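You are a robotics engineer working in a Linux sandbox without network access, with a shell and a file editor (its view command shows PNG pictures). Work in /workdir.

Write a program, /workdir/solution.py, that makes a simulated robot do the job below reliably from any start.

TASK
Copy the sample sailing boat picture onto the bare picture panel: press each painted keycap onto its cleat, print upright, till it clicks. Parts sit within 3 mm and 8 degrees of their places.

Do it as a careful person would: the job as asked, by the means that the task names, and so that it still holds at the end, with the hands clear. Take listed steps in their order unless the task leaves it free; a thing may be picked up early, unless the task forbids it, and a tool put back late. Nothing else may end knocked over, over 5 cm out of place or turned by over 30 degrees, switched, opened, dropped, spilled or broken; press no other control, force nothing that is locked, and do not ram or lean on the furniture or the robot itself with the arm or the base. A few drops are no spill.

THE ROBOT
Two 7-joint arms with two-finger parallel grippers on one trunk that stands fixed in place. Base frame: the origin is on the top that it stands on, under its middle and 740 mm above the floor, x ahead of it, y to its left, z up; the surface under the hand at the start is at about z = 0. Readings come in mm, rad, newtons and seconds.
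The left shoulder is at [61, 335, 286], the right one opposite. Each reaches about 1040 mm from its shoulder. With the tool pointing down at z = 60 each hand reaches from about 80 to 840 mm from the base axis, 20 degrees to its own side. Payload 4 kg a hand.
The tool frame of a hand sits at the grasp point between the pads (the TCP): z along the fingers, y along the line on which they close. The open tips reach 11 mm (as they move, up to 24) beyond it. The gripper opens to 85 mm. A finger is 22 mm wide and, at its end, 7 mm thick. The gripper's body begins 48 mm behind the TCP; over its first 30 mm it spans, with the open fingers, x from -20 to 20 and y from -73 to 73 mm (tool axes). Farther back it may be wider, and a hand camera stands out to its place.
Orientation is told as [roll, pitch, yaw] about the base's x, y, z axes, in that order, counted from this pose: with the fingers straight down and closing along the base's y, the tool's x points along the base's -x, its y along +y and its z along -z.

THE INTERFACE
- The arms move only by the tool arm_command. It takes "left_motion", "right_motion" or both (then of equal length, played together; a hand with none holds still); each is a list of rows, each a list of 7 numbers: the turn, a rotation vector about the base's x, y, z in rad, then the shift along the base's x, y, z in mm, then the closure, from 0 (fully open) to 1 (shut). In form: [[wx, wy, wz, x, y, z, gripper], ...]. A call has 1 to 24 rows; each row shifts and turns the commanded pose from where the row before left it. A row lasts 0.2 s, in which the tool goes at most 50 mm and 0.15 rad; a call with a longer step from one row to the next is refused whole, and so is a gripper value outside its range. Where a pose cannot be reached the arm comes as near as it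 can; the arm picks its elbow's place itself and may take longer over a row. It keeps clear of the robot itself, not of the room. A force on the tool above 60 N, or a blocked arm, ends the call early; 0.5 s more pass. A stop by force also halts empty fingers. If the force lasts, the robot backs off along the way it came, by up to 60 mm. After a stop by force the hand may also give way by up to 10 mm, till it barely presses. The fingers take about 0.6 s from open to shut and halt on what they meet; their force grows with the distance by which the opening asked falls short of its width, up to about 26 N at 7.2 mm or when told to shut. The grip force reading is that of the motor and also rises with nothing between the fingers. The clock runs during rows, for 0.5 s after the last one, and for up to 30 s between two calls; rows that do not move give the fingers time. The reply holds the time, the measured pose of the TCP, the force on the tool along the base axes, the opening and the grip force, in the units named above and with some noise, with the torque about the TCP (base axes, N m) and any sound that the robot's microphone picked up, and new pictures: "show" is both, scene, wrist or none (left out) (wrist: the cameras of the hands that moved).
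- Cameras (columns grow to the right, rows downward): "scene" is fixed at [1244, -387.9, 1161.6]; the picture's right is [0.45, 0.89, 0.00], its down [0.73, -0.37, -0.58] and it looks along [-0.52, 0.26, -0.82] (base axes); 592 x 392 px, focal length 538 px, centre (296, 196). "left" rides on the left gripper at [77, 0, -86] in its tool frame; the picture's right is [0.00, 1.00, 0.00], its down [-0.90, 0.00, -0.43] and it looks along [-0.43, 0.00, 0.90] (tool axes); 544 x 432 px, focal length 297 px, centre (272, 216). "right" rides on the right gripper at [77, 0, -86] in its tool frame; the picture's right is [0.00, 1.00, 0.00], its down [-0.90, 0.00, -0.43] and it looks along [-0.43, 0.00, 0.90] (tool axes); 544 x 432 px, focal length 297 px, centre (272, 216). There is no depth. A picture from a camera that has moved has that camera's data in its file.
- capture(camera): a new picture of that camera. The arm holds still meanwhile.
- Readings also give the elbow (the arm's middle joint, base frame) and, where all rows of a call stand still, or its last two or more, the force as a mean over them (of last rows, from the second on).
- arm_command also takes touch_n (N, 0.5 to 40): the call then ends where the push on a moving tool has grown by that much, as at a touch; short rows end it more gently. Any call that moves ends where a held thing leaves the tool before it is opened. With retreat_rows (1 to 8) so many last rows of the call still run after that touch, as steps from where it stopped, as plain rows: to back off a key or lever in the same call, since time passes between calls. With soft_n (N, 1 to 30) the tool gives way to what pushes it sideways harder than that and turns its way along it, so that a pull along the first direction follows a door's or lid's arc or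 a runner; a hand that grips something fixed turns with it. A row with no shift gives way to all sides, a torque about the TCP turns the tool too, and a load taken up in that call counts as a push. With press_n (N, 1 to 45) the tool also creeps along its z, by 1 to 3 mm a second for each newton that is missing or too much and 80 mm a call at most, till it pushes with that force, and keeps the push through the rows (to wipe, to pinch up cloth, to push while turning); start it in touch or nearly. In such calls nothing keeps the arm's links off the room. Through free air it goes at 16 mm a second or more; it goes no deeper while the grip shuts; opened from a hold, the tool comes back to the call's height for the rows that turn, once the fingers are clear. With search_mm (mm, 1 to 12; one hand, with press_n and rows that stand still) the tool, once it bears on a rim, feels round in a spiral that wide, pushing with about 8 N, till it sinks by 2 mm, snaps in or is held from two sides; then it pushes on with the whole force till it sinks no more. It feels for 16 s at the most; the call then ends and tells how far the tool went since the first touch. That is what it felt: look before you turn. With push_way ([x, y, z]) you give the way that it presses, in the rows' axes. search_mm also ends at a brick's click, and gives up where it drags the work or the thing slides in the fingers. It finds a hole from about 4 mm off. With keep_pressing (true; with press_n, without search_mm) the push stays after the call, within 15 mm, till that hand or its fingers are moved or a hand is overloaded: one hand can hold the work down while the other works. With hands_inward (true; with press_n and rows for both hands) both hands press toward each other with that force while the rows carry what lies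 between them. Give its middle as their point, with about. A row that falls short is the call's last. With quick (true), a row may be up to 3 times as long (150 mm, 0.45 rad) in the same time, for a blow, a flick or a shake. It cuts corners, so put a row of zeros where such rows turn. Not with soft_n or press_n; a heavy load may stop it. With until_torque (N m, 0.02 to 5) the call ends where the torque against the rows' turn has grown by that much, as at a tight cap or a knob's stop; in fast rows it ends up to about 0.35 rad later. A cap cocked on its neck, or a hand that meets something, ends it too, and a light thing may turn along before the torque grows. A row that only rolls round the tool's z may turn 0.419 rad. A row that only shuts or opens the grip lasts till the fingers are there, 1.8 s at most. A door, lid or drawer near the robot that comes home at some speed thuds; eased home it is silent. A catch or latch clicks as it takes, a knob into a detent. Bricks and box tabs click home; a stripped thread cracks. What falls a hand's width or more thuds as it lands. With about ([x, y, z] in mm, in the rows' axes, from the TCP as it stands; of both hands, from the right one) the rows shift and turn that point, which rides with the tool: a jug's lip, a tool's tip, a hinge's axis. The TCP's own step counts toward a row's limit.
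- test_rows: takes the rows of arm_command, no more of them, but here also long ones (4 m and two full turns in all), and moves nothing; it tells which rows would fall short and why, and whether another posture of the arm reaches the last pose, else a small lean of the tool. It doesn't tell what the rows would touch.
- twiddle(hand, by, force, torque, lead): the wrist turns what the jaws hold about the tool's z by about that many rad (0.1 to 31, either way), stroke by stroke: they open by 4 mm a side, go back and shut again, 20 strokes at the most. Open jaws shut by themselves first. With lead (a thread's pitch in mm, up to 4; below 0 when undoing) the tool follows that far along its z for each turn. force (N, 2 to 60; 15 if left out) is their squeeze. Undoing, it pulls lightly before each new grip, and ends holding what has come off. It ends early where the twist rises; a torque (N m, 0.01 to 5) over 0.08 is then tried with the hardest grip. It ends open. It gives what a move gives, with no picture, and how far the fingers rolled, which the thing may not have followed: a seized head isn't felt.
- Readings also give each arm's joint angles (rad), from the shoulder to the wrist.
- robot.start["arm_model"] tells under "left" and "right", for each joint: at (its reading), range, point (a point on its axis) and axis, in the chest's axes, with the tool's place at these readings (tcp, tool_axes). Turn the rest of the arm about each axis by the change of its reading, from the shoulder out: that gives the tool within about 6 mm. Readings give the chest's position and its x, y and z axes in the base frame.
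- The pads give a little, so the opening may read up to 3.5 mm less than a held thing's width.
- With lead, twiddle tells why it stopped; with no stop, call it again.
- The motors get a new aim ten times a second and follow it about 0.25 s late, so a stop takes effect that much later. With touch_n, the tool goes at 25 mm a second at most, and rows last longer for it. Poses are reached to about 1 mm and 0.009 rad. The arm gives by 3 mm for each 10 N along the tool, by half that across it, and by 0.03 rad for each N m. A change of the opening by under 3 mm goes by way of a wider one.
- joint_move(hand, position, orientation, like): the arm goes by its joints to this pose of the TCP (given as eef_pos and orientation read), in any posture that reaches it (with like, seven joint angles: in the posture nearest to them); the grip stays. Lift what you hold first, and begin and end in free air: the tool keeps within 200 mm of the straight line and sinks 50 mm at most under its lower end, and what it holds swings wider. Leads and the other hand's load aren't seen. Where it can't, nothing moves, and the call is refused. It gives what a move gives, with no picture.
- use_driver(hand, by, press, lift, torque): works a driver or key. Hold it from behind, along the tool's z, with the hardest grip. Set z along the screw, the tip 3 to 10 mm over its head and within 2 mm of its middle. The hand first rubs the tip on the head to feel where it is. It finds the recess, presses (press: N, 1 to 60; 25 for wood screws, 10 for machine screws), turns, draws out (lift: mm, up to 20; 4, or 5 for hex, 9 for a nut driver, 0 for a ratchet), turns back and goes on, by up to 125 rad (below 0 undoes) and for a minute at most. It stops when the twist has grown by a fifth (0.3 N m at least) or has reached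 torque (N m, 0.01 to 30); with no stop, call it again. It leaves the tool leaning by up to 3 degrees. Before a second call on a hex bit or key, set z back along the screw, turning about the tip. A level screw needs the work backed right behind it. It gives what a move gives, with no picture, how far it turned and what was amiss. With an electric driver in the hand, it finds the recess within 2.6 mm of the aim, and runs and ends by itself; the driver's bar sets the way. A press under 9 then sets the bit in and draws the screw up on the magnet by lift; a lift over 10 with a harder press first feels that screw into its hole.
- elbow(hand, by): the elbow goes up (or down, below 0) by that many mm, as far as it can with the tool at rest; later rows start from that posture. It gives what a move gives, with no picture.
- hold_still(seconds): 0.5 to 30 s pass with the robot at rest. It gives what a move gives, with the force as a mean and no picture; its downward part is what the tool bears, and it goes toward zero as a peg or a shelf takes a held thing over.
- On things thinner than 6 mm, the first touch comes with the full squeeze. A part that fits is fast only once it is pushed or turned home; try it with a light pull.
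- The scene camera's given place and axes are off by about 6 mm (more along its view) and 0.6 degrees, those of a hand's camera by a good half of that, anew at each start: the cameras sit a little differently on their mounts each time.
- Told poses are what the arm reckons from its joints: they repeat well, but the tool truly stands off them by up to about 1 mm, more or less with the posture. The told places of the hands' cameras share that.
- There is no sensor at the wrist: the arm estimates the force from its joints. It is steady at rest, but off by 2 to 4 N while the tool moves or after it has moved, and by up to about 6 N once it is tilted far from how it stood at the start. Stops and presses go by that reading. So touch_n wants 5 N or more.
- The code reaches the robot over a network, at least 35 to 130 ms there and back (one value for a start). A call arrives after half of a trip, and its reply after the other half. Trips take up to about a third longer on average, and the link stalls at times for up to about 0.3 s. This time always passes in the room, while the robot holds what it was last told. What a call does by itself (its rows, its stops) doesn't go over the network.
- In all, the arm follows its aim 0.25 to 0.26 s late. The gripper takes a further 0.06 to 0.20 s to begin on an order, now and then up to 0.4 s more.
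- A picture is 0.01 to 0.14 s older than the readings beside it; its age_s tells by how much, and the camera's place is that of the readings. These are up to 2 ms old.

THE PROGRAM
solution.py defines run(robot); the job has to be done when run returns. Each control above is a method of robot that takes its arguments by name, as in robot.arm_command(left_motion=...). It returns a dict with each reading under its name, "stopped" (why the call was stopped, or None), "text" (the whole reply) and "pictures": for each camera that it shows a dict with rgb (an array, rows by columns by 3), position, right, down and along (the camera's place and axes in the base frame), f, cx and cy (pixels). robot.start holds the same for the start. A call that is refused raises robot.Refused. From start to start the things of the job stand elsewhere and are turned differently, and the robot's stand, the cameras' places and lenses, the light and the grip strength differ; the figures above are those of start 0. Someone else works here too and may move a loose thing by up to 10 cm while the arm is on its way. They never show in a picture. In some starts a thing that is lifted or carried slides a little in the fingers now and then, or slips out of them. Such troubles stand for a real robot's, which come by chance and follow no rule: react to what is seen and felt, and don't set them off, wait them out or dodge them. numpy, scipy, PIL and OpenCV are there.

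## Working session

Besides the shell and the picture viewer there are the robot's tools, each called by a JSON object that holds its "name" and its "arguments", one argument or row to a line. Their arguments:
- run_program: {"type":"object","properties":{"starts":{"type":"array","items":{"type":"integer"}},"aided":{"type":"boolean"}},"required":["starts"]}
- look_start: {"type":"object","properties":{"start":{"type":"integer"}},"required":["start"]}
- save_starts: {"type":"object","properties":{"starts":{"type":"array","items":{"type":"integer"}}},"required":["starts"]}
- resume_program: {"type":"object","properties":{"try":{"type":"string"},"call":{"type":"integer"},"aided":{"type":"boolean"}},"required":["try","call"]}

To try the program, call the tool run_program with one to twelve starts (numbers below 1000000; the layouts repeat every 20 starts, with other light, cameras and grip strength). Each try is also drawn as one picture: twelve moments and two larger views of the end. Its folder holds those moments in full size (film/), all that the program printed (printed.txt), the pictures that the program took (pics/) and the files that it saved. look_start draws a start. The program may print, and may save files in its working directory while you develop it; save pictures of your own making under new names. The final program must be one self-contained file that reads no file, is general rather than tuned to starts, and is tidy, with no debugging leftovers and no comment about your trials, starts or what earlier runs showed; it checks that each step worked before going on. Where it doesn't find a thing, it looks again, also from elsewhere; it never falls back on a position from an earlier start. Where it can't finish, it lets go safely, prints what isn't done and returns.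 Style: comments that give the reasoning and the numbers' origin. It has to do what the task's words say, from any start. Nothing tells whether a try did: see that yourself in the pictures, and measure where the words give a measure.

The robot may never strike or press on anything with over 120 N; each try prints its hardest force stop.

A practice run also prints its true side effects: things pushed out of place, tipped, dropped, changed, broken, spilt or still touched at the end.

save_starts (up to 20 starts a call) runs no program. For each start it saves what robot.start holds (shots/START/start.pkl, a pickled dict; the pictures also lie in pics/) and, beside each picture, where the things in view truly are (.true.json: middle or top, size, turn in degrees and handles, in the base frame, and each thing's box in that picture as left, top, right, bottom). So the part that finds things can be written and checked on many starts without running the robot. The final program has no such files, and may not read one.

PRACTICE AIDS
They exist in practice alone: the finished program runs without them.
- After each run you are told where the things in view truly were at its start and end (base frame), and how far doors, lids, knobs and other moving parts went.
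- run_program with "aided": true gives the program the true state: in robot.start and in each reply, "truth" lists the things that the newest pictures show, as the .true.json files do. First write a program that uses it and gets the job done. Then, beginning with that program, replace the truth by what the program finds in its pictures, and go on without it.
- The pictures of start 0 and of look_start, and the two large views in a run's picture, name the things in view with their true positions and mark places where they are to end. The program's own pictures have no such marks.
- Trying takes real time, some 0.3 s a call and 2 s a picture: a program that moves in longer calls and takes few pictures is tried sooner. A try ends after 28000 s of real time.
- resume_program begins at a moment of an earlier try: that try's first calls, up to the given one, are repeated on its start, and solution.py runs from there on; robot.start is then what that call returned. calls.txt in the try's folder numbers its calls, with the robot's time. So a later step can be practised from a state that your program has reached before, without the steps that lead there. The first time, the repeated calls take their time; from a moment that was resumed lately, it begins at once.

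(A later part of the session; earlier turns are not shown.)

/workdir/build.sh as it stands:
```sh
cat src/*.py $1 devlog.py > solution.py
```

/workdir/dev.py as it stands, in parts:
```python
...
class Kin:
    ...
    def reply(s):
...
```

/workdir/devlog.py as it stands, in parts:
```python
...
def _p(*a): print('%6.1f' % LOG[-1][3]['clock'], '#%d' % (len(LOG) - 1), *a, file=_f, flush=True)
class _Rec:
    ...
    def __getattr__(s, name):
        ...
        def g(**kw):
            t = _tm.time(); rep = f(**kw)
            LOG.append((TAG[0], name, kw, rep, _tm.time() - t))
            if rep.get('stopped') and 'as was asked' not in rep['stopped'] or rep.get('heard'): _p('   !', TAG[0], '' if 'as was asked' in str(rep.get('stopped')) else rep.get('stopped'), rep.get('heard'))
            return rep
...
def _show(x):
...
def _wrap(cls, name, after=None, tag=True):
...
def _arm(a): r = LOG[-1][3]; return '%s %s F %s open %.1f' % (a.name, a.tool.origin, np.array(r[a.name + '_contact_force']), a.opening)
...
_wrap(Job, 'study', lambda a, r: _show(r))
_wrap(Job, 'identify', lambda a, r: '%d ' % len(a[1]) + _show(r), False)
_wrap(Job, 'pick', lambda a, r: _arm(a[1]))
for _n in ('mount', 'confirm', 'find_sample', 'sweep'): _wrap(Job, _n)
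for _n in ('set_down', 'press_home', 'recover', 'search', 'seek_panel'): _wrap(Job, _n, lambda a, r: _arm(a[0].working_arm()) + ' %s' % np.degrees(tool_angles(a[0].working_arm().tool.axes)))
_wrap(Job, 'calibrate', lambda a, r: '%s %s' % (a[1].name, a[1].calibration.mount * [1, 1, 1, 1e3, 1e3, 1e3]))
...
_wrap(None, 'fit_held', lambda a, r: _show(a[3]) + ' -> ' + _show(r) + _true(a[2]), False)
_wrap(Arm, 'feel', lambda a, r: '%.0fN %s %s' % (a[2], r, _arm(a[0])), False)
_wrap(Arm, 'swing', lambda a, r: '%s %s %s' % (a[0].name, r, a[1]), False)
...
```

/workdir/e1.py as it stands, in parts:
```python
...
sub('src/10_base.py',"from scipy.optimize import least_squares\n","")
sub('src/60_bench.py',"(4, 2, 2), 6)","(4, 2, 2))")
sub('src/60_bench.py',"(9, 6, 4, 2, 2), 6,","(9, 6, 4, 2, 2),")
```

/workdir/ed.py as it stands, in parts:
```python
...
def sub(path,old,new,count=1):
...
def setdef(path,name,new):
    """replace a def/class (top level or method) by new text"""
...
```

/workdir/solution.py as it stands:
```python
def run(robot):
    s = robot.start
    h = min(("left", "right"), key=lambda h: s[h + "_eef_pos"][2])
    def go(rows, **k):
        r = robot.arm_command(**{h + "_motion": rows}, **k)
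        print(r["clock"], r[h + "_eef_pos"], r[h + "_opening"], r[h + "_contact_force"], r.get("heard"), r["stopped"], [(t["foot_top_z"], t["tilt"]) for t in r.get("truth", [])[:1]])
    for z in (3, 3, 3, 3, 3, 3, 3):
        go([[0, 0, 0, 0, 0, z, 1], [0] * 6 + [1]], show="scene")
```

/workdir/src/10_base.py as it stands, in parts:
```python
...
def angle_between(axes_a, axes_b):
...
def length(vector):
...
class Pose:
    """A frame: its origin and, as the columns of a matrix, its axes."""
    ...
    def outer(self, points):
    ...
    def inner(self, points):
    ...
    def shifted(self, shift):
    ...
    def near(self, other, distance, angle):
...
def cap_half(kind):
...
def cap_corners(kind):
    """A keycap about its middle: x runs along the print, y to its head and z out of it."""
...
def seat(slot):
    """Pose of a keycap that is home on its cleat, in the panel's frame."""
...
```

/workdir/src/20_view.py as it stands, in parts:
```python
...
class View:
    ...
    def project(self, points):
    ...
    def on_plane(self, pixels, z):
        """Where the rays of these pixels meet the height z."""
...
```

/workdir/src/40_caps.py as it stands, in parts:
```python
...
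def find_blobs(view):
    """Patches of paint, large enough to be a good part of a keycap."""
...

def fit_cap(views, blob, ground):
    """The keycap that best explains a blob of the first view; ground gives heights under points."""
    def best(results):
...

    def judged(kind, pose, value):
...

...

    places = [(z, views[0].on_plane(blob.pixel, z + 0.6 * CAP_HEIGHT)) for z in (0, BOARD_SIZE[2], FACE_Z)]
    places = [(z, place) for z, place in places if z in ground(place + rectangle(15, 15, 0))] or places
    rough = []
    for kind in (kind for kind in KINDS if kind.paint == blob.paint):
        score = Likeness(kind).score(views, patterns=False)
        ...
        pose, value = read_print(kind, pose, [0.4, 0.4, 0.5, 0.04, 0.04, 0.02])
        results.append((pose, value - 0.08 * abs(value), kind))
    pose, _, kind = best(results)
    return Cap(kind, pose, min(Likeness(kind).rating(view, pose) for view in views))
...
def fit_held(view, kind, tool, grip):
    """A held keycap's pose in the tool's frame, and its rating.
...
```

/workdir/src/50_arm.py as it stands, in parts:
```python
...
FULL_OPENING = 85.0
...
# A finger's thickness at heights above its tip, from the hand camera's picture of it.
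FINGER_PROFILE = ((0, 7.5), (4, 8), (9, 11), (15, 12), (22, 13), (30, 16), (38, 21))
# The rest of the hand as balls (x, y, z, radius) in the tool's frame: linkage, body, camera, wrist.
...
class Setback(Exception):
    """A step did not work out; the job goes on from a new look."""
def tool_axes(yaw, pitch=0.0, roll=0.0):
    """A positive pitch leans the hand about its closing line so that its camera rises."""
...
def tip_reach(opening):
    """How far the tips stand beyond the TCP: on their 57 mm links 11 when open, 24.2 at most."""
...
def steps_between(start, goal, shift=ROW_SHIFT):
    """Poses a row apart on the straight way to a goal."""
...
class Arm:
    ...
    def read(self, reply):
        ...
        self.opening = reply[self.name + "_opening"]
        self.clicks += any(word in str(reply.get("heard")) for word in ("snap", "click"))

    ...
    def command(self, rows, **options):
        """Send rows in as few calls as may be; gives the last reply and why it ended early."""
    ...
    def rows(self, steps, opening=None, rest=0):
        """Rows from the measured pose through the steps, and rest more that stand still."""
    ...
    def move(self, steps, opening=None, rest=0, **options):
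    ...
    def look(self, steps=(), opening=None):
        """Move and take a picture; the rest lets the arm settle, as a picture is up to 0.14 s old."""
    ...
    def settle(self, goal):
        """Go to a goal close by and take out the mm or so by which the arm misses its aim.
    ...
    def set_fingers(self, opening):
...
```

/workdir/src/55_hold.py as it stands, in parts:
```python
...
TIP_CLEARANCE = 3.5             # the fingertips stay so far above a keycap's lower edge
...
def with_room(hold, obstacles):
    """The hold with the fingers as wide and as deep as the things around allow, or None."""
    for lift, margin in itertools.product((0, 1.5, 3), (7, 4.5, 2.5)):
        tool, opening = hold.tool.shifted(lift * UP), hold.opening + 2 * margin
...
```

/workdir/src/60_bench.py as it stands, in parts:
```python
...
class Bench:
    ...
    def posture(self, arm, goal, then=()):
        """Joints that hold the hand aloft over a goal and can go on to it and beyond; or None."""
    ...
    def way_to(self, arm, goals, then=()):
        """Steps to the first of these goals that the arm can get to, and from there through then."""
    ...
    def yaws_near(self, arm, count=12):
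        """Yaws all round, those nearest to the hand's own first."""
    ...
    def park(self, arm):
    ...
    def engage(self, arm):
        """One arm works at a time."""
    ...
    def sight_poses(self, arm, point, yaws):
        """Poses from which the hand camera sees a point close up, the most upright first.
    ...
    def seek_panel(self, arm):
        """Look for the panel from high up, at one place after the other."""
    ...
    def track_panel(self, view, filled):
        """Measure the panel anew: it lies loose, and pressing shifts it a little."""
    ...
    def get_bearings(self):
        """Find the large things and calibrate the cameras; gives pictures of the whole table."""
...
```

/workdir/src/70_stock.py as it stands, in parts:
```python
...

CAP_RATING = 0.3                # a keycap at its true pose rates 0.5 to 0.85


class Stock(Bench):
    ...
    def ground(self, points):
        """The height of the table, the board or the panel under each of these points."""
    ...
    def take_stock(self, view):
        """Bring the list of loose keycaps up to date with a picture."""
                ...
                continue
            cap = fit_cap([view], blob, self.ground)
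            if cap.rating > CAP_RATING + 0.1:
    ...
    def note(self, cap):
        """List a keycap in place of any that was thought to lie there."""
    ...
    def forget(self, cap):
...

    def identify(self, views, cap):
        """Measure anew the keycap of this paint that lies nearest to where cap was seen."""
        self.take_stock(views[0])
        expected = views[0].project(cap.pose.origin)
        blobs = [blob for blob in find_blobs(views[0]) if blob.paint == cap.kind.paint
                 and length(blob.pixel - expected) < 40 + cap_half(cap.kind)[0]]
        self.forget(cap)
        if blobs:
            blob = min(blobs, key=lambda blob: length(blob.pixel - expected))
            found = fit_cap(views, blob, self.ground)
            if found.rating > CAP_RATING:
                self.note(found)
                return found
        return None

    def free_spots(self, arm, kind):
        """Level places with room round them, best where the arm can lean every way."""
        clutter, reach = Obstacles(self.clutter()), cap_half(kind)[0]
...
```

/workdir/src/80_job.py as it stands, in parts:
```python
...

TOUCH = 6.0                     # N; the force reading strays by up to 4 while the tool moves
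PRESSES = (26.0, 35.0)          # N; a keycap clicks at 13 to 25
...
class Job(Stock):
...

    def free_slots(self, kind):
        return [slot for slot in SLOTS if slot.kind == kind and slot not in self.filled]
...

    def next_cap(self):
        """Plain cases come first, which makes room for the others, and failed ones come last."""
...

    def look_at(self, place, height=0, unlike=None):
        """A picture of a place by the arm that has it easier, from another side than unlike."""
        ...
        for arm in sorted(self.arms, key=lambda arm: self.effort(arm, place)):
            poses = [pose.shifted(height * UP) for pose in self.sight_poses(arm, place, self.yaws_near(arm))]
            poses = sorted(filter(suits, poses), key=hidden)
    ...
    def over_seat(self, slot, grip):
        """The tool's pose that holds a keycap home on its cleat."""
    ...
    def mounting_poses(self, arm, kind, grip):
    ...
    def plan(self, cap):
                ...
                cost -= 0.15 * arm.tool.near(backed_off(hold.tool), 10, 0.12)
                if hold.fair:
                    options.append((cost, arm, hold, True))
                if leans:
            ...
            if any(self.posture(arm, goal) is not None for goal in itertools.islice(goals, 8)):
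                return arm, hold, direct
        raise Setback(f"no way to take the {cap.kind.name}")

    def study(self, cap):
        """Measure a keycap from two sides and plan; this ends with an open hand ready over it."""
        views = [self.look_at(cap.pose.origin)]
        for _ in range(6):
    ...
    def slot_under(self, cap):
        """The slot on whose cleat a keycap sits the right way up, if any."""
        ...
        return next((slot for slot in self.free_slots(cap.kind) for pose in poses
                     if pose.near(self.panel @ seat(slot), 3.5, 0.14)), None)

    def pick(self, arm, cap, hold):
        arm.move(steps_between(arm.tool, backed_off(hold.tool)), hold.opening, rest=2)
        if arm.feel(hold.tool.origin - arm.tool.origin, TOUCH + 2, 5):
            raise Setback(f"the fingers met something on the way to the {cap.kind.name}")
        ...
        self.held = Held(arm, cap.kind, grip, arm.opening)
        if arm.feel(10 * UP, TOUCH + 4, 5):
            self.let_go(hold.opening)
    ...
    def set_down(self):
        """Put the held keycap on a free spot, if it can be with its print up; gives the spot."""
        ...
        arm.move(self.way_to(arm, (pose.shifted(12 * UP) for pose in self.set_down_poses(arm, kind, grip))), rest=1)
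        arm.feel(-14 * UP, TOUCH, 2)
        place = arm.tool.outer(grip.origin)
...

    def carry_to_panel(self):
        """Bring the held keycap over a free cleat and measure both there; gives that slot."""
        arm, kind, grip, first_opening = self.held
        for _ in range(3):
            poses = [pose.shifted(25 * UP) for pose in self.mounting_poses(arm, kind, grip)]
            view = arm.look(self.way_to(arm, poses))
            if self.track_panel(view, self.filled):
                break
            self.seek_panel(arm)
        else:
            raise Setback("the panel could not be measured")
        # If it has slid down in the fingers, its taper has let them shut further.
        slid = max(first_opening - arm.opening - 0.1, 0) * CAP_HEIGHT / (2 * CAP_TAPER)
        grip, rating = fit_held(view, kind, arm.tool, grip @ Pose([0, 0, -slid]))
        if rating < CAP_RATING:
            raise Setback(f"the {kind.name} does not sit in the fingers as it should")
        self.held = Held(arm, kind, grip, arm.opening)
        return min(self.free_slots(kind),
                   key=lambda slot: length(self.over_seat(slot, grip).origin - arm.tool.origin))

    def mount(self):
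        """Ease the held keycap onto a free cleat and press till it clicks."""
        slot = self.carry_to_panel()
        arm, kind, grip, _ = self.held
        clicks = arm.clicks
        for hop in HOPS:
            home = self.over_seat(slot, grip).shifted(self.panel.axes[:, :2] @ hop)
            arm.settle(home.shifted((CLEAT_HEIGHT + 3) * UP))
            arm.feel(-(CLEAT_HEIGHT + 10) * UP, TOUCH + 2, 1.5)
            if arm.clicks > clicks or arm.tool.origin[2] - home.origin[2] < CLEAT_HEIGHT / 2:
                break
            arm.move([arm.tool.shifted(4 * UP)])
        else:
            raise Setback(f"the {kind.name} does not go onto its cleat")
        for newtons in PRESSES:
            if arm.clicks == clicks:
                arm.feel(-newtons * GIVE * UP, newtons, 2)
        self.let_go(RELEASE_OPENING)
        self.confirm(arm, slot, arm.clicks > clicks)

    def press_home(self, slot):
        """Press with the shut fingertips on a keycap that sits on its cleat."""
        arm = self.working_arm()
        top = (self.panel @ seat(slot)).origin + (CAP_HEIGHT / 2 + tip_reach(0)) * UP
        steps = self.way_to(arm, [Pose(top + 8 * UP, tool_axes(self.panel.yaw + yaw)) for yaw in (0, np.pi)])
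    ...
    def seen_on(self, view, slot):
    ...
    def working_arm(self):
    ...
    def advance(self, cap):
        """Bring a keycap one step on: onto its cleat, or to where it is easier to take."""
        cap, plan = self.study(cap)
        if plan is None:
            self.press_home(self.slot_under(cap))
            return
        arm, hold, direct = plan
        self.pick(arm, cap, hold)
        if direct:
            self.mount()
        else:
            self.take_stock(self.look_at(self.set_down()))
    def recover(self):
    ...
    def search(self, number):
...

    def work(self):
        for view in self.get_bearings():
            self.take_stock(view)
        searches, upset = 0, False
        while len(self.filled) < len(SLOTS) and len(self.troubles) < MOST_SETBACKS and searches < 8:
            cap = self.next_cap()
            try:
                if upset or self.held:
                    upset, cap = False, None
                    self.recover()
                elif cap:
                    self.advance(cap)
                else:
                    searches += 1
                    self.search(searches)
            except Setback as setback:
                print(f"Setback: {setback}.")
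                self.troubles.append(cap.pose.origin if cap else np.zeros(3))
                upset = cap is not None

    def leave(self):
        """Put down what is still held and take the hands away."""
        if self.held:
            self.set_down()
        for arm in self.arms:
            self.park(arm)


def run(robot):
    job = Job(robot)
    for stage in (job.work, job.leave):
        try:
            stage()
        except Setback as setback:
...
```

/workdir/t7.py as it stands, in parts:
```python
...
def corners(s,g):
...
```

View /workdir/m.png

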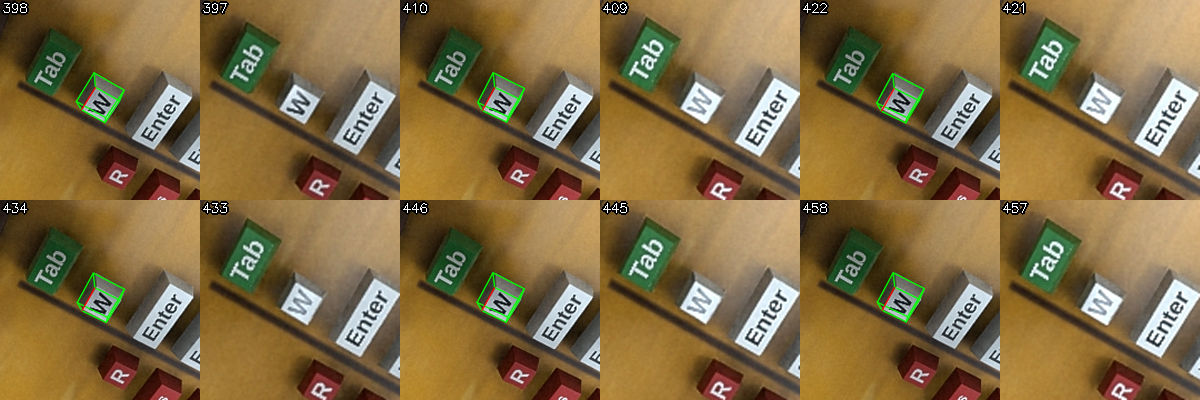

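```bash
cd /workdir && python - <<'E'
from ed import *
A='src/50_arm.py'; B='src/60_bench.py'; C='src/40_caps.py'; S='src/70_stock.py'; J='src/80_job.py'; H='src/55_hold.py'
sub(A,'''        self.clicks += any(word in str(reply.get("heard")) for word in ("snap", "click"))''',
'''        heard = str(reply.get("heard"))     # a keycap snaps onto its cleat, and pops off it
        self.clicks += heard.count("snap") + heard.count("click") - heard.count("pop")''')
sub(A,'(9, 11), (15, 12), (22, 13)','(9, 12), (15, 13), (22, 14)')
setdef(A,'feel','''
    def feel(self, shift, newtons, step, back=0.0):
        """Go by shift, in rows of that step, till the push has grown so much, and then back off.

        Gives how far short it stopped. Where the push stays lower, the arm is left wound up
        like a spring by that much; that is taken back too, or the hand would jump ahead later.
        """
        goal, way = self.tool.shifted(shift), shift / length(shift)
        _, ended = self.command(self.rows(steps_between(self.tool, goal, step)), touch_n=newtons)
        short = (goal.origin - self.tool.origin) @ way
        if not ended:
            back += short
        if back > 1.5:
            self.move([self.tool.shifted(-back * way)])
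        return short
''')
sub(H,'(0, 1.5, 3), (7, 4.5, 2.5)','(0, 1.5, 3, 4.5), (7, 4.5, 2.5)')
sub(C,'''        results.append((pose, value - 0.08 * abs(value), kind))
''','''        corners = pose.outer(cap_corners(kind))
        beneath = ground(corners)
        # It has to bear on something: on the panel, that may be a cleat or another keycap.
        if -3 < np.min(corners[:, 2] - beneath) < 3 + CAP_HEIGHT * (beneath.max() == FACE_Z):
            results.append((pose, value - 0.08 * abs(value), kind))
''')
setdef(S,'identify','''
    def identify(self, views, cap):
        """Measure anew the keycap of this paint that lies nearest to where cap was seen."""
        self.take_stock(views[0])
        self.forget(cap)
        expected = views[0].project(cap.pose.origin)
        blobs = sorted((blob for blob in find_blobs(views[0]) if blob.paint == cap.kind.paint
                        and length(blob.pixel - expected) < 40 + cap_half(cap.kind)[0]),
                       key=lambda blob: length(blob.pixel - expected))
        # Shade may break up its patch, or a neighbour run into it; so the old place is tried too.
        for pixel in [blob.pixel for blob in blobs[:1]] + [expected]:
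            found = fit_cap(views, cap.kind.paint, pixel, self.ground)
            if found.rating > CAP_RATING:
                self.note(found)
                return found
        return None
''')
sub(S,'fit_cap([view], blob, self.ground)','fit_cap([view], blob.paint, blob.pixel, self.ground)')
sub(C,'''def fit_cap(views, blob, ground):
    """The keycap that best explains a blob of the first view; ground gives heights under points."""''','''def fit_cap(views, paint, pixel, ground):
    """The keycap that best explains a patch in the first view; ground gives heights under points."""''')
sub(C,'on_plane(blob.pixel, z + 0.6','on_plane(pixel, z + 0.6'); sub(C,'if kind.paint == blob.paint):','if kind.paint == paint):')
s=open(J).read(); a=s.index('TOUCH = 6.0'); b=s.index('    def free_slots')
s=s[:a]+'''TOUCH = 8.0                     # N; the force reading strays by up to 4 while the tool moves
PRESS = 30.0                    # N; a keycap clicks at about 13
GIVE = 0.75                     # mm a newton that the arm has to be ordered into a press
# Opened deep between two rows, the fingers' backs lever the neighbours off their cleats. Raised
# by this much they are clear, and the keycap is still round its own cleat.
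RELEASE_RISE = 3.5
# Where to try next if a keycap hangs on its cleat's rim; the cleat takes it from 1.5 mm off.
HOPS = ((0, 0), (0, 0), (2, 0), (-2, 0), (0, 1.5), (0, -1.5))
ON_THE_CLEAT = (0, 3.5)         # from there a keycap's wall comes down on the cleat's flat top
MOST_SETBACKS = 40

Held = namedtuple("Held", "arm kind grip opening")


class Job(Stock):
    def __init__(self, robot):
        super().__init__(robot)
        self.held = None
        self.troubles = []          # the places of the keycaps with which something went wrong
        self.tried = []             # the holds that were planned then, as (arm, tool)
        self.planned = []
        self.cocked = set()         # slots whose keycap would not be pressed home
        self.unheard = 0            # clicks that pressing has shown not to be missing

'''+s[b:]
open(J,'w').write(s)
setdef(J,'next_cap','''
    def failures(self, cap):
        return sum(length(cap.pose.origin - place) < 20 for place in self.troubles)

    def next_cap(self):
        """Plain cases come first, which makes room for the others, and failed ones come last.

        Square keycaps come early too, as the fingers are wider than they are.
        """
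        def awkwardness(cap):
            effort = min(self.effort(arm, cap.pose.origin) + 0.02 * length(cap.pose.origin - arm.shoulder)
                         for arm in self.arms)
            return effort + 100 * cap.pose.tilt + 500 * self.failures(cap) + 30 * (cap.kind.units > 1)

        paints = {slot.kind.paint for slot in SLOTS if slot not in self.filled}
        wanted = [cap for cap in self.loose if cap.kind.paint in paints]
        # What has fallen on the panel is in the way of all others.
        strays = [cap for cap in wanted if cap.pose.origin[2] > FACE_Z and self.failures(cap) < 4]
        return min(strays or wanted, key=awkwardness, default=None)
''')
sub(J,'def look_at(self, place, height=0, unlike=None):','def look_at(self, place, height=0, unlike=None, yaw=0):')
sub(J,'self.sight_poses(arm, place, self.yaws_near(arm))]','self.sight_poses(arm, place, self.yaws_near(arm) + yaw)]')
sub(J,'''                if hold.fair:
''','''                cost += 2 * sum(arm is other and hold.tool.near(tool, 15, 0.18) for other, tool in self.tried)
                if hold.fair:
''')
sub(J,'''                return arm, hold, direct
''','''                self.planned = [(arm, hold.tool)]
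                return arm, hold, direct
''')
sub(J,'views = [self.look_at(cap.pose.origin)]','views = [self.look_at(cap.pose.origin, yaw=self.failures(cap))]')
sub(J,'''                     if pose.near(self.panel @ seat(slot), 3.5, 0.14)), None)''','''                     if pose.near(self.panel @ seat(slot), 3.5, 0.14) and slot not in self.cocked), None)''')
sub(J,'if arm.feel(hold.tool.origin - arm.tool.origin, TOUCH + 2, 5):','if arm.feel(hold.tool.origin - arm.tool.origin, TOUCH, 5) > 3:')
sub(J,'''        if arm.feel(10 * UP, TOUCH + 4, 5):''','''        self.cocked.clear()
        if arm.feel(10 * UP, 1.5 * TOUCH, 5) > 6:''')
setdef(J,'let_go','''
    def let_go(self, opening, rise=22):
        arm, self.held = self.held.arm, None
        arm.set_fingers(opening)
        arm.move(steps_between(arm.tool, arm.tool.shifted(rise * UP), 12))
''')
sub(J,'arm.feel(-14 * UP, TOUCH, 2)','arm.feel(-14 * UP, TOUCH - 2, 2)')
setdef(J,'carry_to_panel','''
    def carry_to_panel(self):
        """Bring the held keycap over a free cleat and measure both there; gives that slot."""
        arm, kind, grip, opening = self.held
        for _ in range(3):
            poses = [pose.shifted(25 * UP) for pose in self.mounting_poses(arm, kind, grip)]
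            view = arm.look(self.way_to(arm, poses))
            if self.track_panel(view, self.filled):
                break
            self.seek_panel(arm)
        else:
            raise Setback("the panel could not be measured")
        # If it has slid down in the fingers, its taper has let them shut further. Their
        # reading goes in steps of 0.4 mm.
        slid = max(opening - arm.opening - 0.4, 0) * CAP_HEIGHT / (2 * CAP_TAPER)
        grip, rating = fit_held(view, kind, arm.tool, grip @ Pose([0, 0, -slid]))
        if rating < CAP_RATING or slid > CAP_HEIGHT:
            raise Setback(f"the {kind.name} does not sit in the fingers as it should")
        self.held = Held(arm, kind, grip, arm.opening)
        return min(self.free_slots(kind),
                   key=lambda slot: length(self.over_seat(slot, grip).origin - arm.tool.origin))

    def touch_down(self, slot, hop):
        """Lower the held keycap, hop off its cleat's middle; gives how high over the face it bears."""
        arm, _, grip, _ = self.held
        home = self.over_seat(slot, grip).shifted(self.panel.axes[:, :2] @ hop)
        arm.settle(home.shifted((CLEAT_HEIGHT + 4) * UP))
        beyond = 3.0            # makes about 6 N: enough to slide over the cleat's chamfer
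        way = home.origin[2] - beyond - arm.tool.origin[2]
        return arm.feel(way * UP, TOUCH, 1.5, back=RELEASE_RISE) - beyond
''')
setdef(J,'mount','''
    def mount(self):
        """Ease the held keycap onto a free cleat, let it go, and press it home from above."""
        for hop in HOPS:
            slot = self.carry_to_panel()
            arm, kind, grip, _ = self.held
            if self.touch_down(slot, hop) < CLEAT_HEIGHT / 2:
                break
            # It hangs on the rim, or it sits lower in the fingers than thought: feel which.
            arm.move([arm.tool.shifted(4 * UP)])
            slid = self.touch_down(slot, ON_THE_CLEAT) - CLEAT_HEIGHT
            if slid > CAP_HEIGHT - TIP_CLEARANCE:
                raise Setback(f"something lies on the cleat of the {kind.name}")
            self.held = Held(arm, kind, grip @ Pose([0, 0, -slid]), arm.opening)
        else:
            raise Setback(f"the {kind.name} does not go onto its cleat")
        self.let_go(arm.opening + 5, rise=12)       # a change under 3 mm would open them wide
        home = self.press(slot)
        cap = self.seen_on(self.look_down(self.filled | {slot}), slot)
        if not home or cap.rating < SEEN_RATING or self.slot_under(cap) != slot:
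            self.note(cap)
            raise Setback(f"the {kind.name} " + ("is not seen in its place" if home else "is not home"))
        self.filled.add(slot)
''')
setdef(J,'press_home','''
    def press(self, slot):
        """Press on a slot's keycap with the shut fingertips; tells if it is then as low as it should be."""
        top = (self.panel @ seat(slot)).origin + (CAP_HEIGHT / 2 + tip_reach(0)) * UP
        for arm in sorted(self.arms, key=lambda arm: arm in self.parked):
            goals = sorted((Pose(top + 9 * UP, tool_axes(self.panel.yaw + yaw)) for yaw in (0, np.pi)),
                           key=lambda goal: angle_between(goal.axes, arm.tool.axes))
            if any(self.posture(arm, goal) is not None for goal in goals):
                break
        self.engage(arm)
        arm.move(self.way_to(arm, goals))
        arm.set_fingers(0)
        beyond = PRESS * GIVE
        height = arm.feel((top[2] - beyond - arm.tool.origin[2]) * UP, PRESS, 2.5, back=12) - beyond
        if height > 1.8:        # the arm knows its height to about 1 mm
            self.cocked.add(slot)
        return abs(height) <= 1.8
''')
setdef(J,'confirm','''
    def look_down(self, filled):
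        """A picture of the panel from where the hand is, which also measures the panel anew."""
        arm = self.working_arm()
        view = arm.look([arm.tool.shifted(40 * UP)], FULL_OPENING)
        self.track_panel(view, filled)
        return view

    def missing_clicks(self):
        return len(self.filled) - sum(arm.clicks for arm in self.arms) - self.unheard

    def press_again(self):
        """Where a keycap was heard to pop off, press them, the nearest first, till it has clicked again."""
        hand = self.panel.inner(self.working_arm().tool.origin)
        for slot in sorted(self.filled, key=lambda slot: length(np.maximum(
                np.abs(hand - seat(slot).origin)[:2] - cap_half(slot.kind)[:2], 0))):
            if self.missing_clicks() > 0 and not self.press(slot):
                self.filled.remove(slot)
                raise Setback(f"the {slot.kind.name} has come off")
        self.unheard += self.missing_clicks()
''')
sub(S,'CAP_RATING = 0.3                # a keycap at its true pose rates 0.5 to 0.85\n','CAP_RATING = 0.3                # a keycap at its true pose rates 0.5 to 0.85\nSEEN_RATING = 0.15              # on the panel, whose glow tints it, 0.25 and more\n')
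sub(J,'''        if plan is None:
            self.press_home(self.slot_under(cap))
            return
''','''        if plan is None:
            slot = self.slot_under(cap)
            if not self.press(slot):
                raise Setback(f"the {cap.kind.name} is not home")
            self.filled.add(slot)
            self.forget(cap)
            return
''')
setdef(J,'work','''
    def work(self):
        for view in self.get_bearings():
            self.take_stock(view)
        searches, upset = 0, False
        while len(self.troubles) < MOST_SETBACKS and searches < 8:
            cap, self.planned = None, []
            try:
                if upset or self.held:
                    upset = False
                    self.recover()
                    continue
                upset = True
                if self.missing_clicks():
                    self.press_again()
                elif len(self.filled) == len(SLOTS):
                    return
                elif cap := self.next_cap():
                    self.advance(cap)
                else:
                    searches += 1
                    self.search(searches)
                upset = False
            except Setback as setback:
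                print(f"Setback: {setback}.")
                self.troubles.append(cap.pose.origin if cap else np.zeros(3))
                self.tried += self.planned
''')
setdef(J,'leave','''
    def leave(self):
        """Put down what is still held, at worst right where it is, and take the hands away."""
        try:
            if self.held:
                self.set_down()
        except Setback:
            if self.held:
                self.held.arm.feel(-self.held.arm.tool.origin[2] * UP, TOUCH, 4)
                self.let_go(self.held.arm.opening + 5)
        for arm in self.arms:
            self.park(arm)
''')
D='devlog.py'
sub(D,"for _n in ('mount', 'confirm', 'find_sample', 'sweep'): _wrap(Job, _n)","for _n in ('mount', 'look_down', 'find_sample', 'sweep'): _wrap(Job, _n)\n_wrap(Job, 'touch_down', lambda a, r: '%s h %.1f %s' % (a[2], r, _arm(a[0].held.arm)), False)\n_wrap(Job, 'press', lambda a, r: '%s %s h %.1f' % (_show(a[1]), r, SHORT[0] - PRESS * GIVE))\n_wrap(Job, 'press_again', lambda a, r: 'unheard %d' % a[0].unheard)\nSHORT = [0]")
sub(D,"'set_down', 'press_home', ","'set_down', ")
sub(D,"_wrap(Arm, 'feel', lambda a, r: '%.0fN %s %s' % (a[2], r, _arm(a[0])), False)","_wrap(Arm, 'feel', lambda a, r: SHORT.__setitem__(0, r) or '%.0fN %.1f %s' % (a[2], r, _arm(a[0])), False)")
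sub(D,"t = _tm.time(); rep = f(**kw)","t = _tm.time()\n            try: rep = f(**kw)\n            except s.Refused as e: _p('   ! REFUSED', name, e); raise")
E
grep -n "shift=" src/*.py
```

```text
src/50_arm.py:75:def steps_between(start, goal, shift=ROW_SHIFT):
src/50_arm.py:258:        self.move(steps_between(self.tool, goal, shift=20), rest=1)
src/60_bench.py:250:    def sweep(self, arm, shift=(0, 0, 0)):
src/80_job.py:317:        arm.move(steps_between(arm.tool, aloft(arm.tool), shift=15))
```

```bash
cd /workdir && sh build.sh && python -m py_compile solution.py && (python -m pyflakes solution.py 2>/dev/null || echo nopyflakes); wc -l src/*.py; cat t13.py; ls runs; df -h . | tail -1
```

```text
nopyflakes
  166 src/10_base.py
  197 src/20_view.py
   52 src/25_search.py
  114 src/30_panel.py
  252 src/40_caps.py
  283 src/50_arm.py
   85 src/55_hold.py
  257 src/60_bench.py
  125 src/70_stock.py
  378 src/80_job.py
 1909 total
exec(open('dev.py').read())
for d in sorted(glob.glob(sys.argv[1])):
    L=load(d); S=pickle.load(open(d+'/state.pkl','rb')); print(d); old={}
    for i,(t,n,kw,r,dt) in enumerate(L):
        if 'pop' in str(r.get('heard')): print('  #%d'%i,r['heard'])
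        if r.get('truth') and t=='confirm':
            P=Pose(*[s for s in S if s['n']<=i][-1]['panel'])
            for x in r['truth'][1:]:
                q=P.inner(x['centre']); s=min(SLOTS,key=lambda s:abs(s.x-q[0])+abs(s.y-q[1]))
                if abs(s.x-q[0])+abs(s.y-q[1])<8 and 0<q[2]<15:
                    k='%s%.0f,%.0f'%(s.kind.name.split()[1],s.x,s.y); v=(x['foot_top_z'],x['tilt'])
                    if old.get(k,([31,44],0))!=v: print('     #%d'%i,k,v)
                    old[k]=v
004_start0
005_start15
006_start3
007_start1
007_start13
007_start14
007_start16
007_start7
007_start8
011_start0
011_start1
011_start15
011_start3
011_start7
011_start8
012_start8
013_start8
014_start8
015_start8
016_start8
017_start8
018_start8
/dev/vda        252G  2.8G   79G   4% /
```

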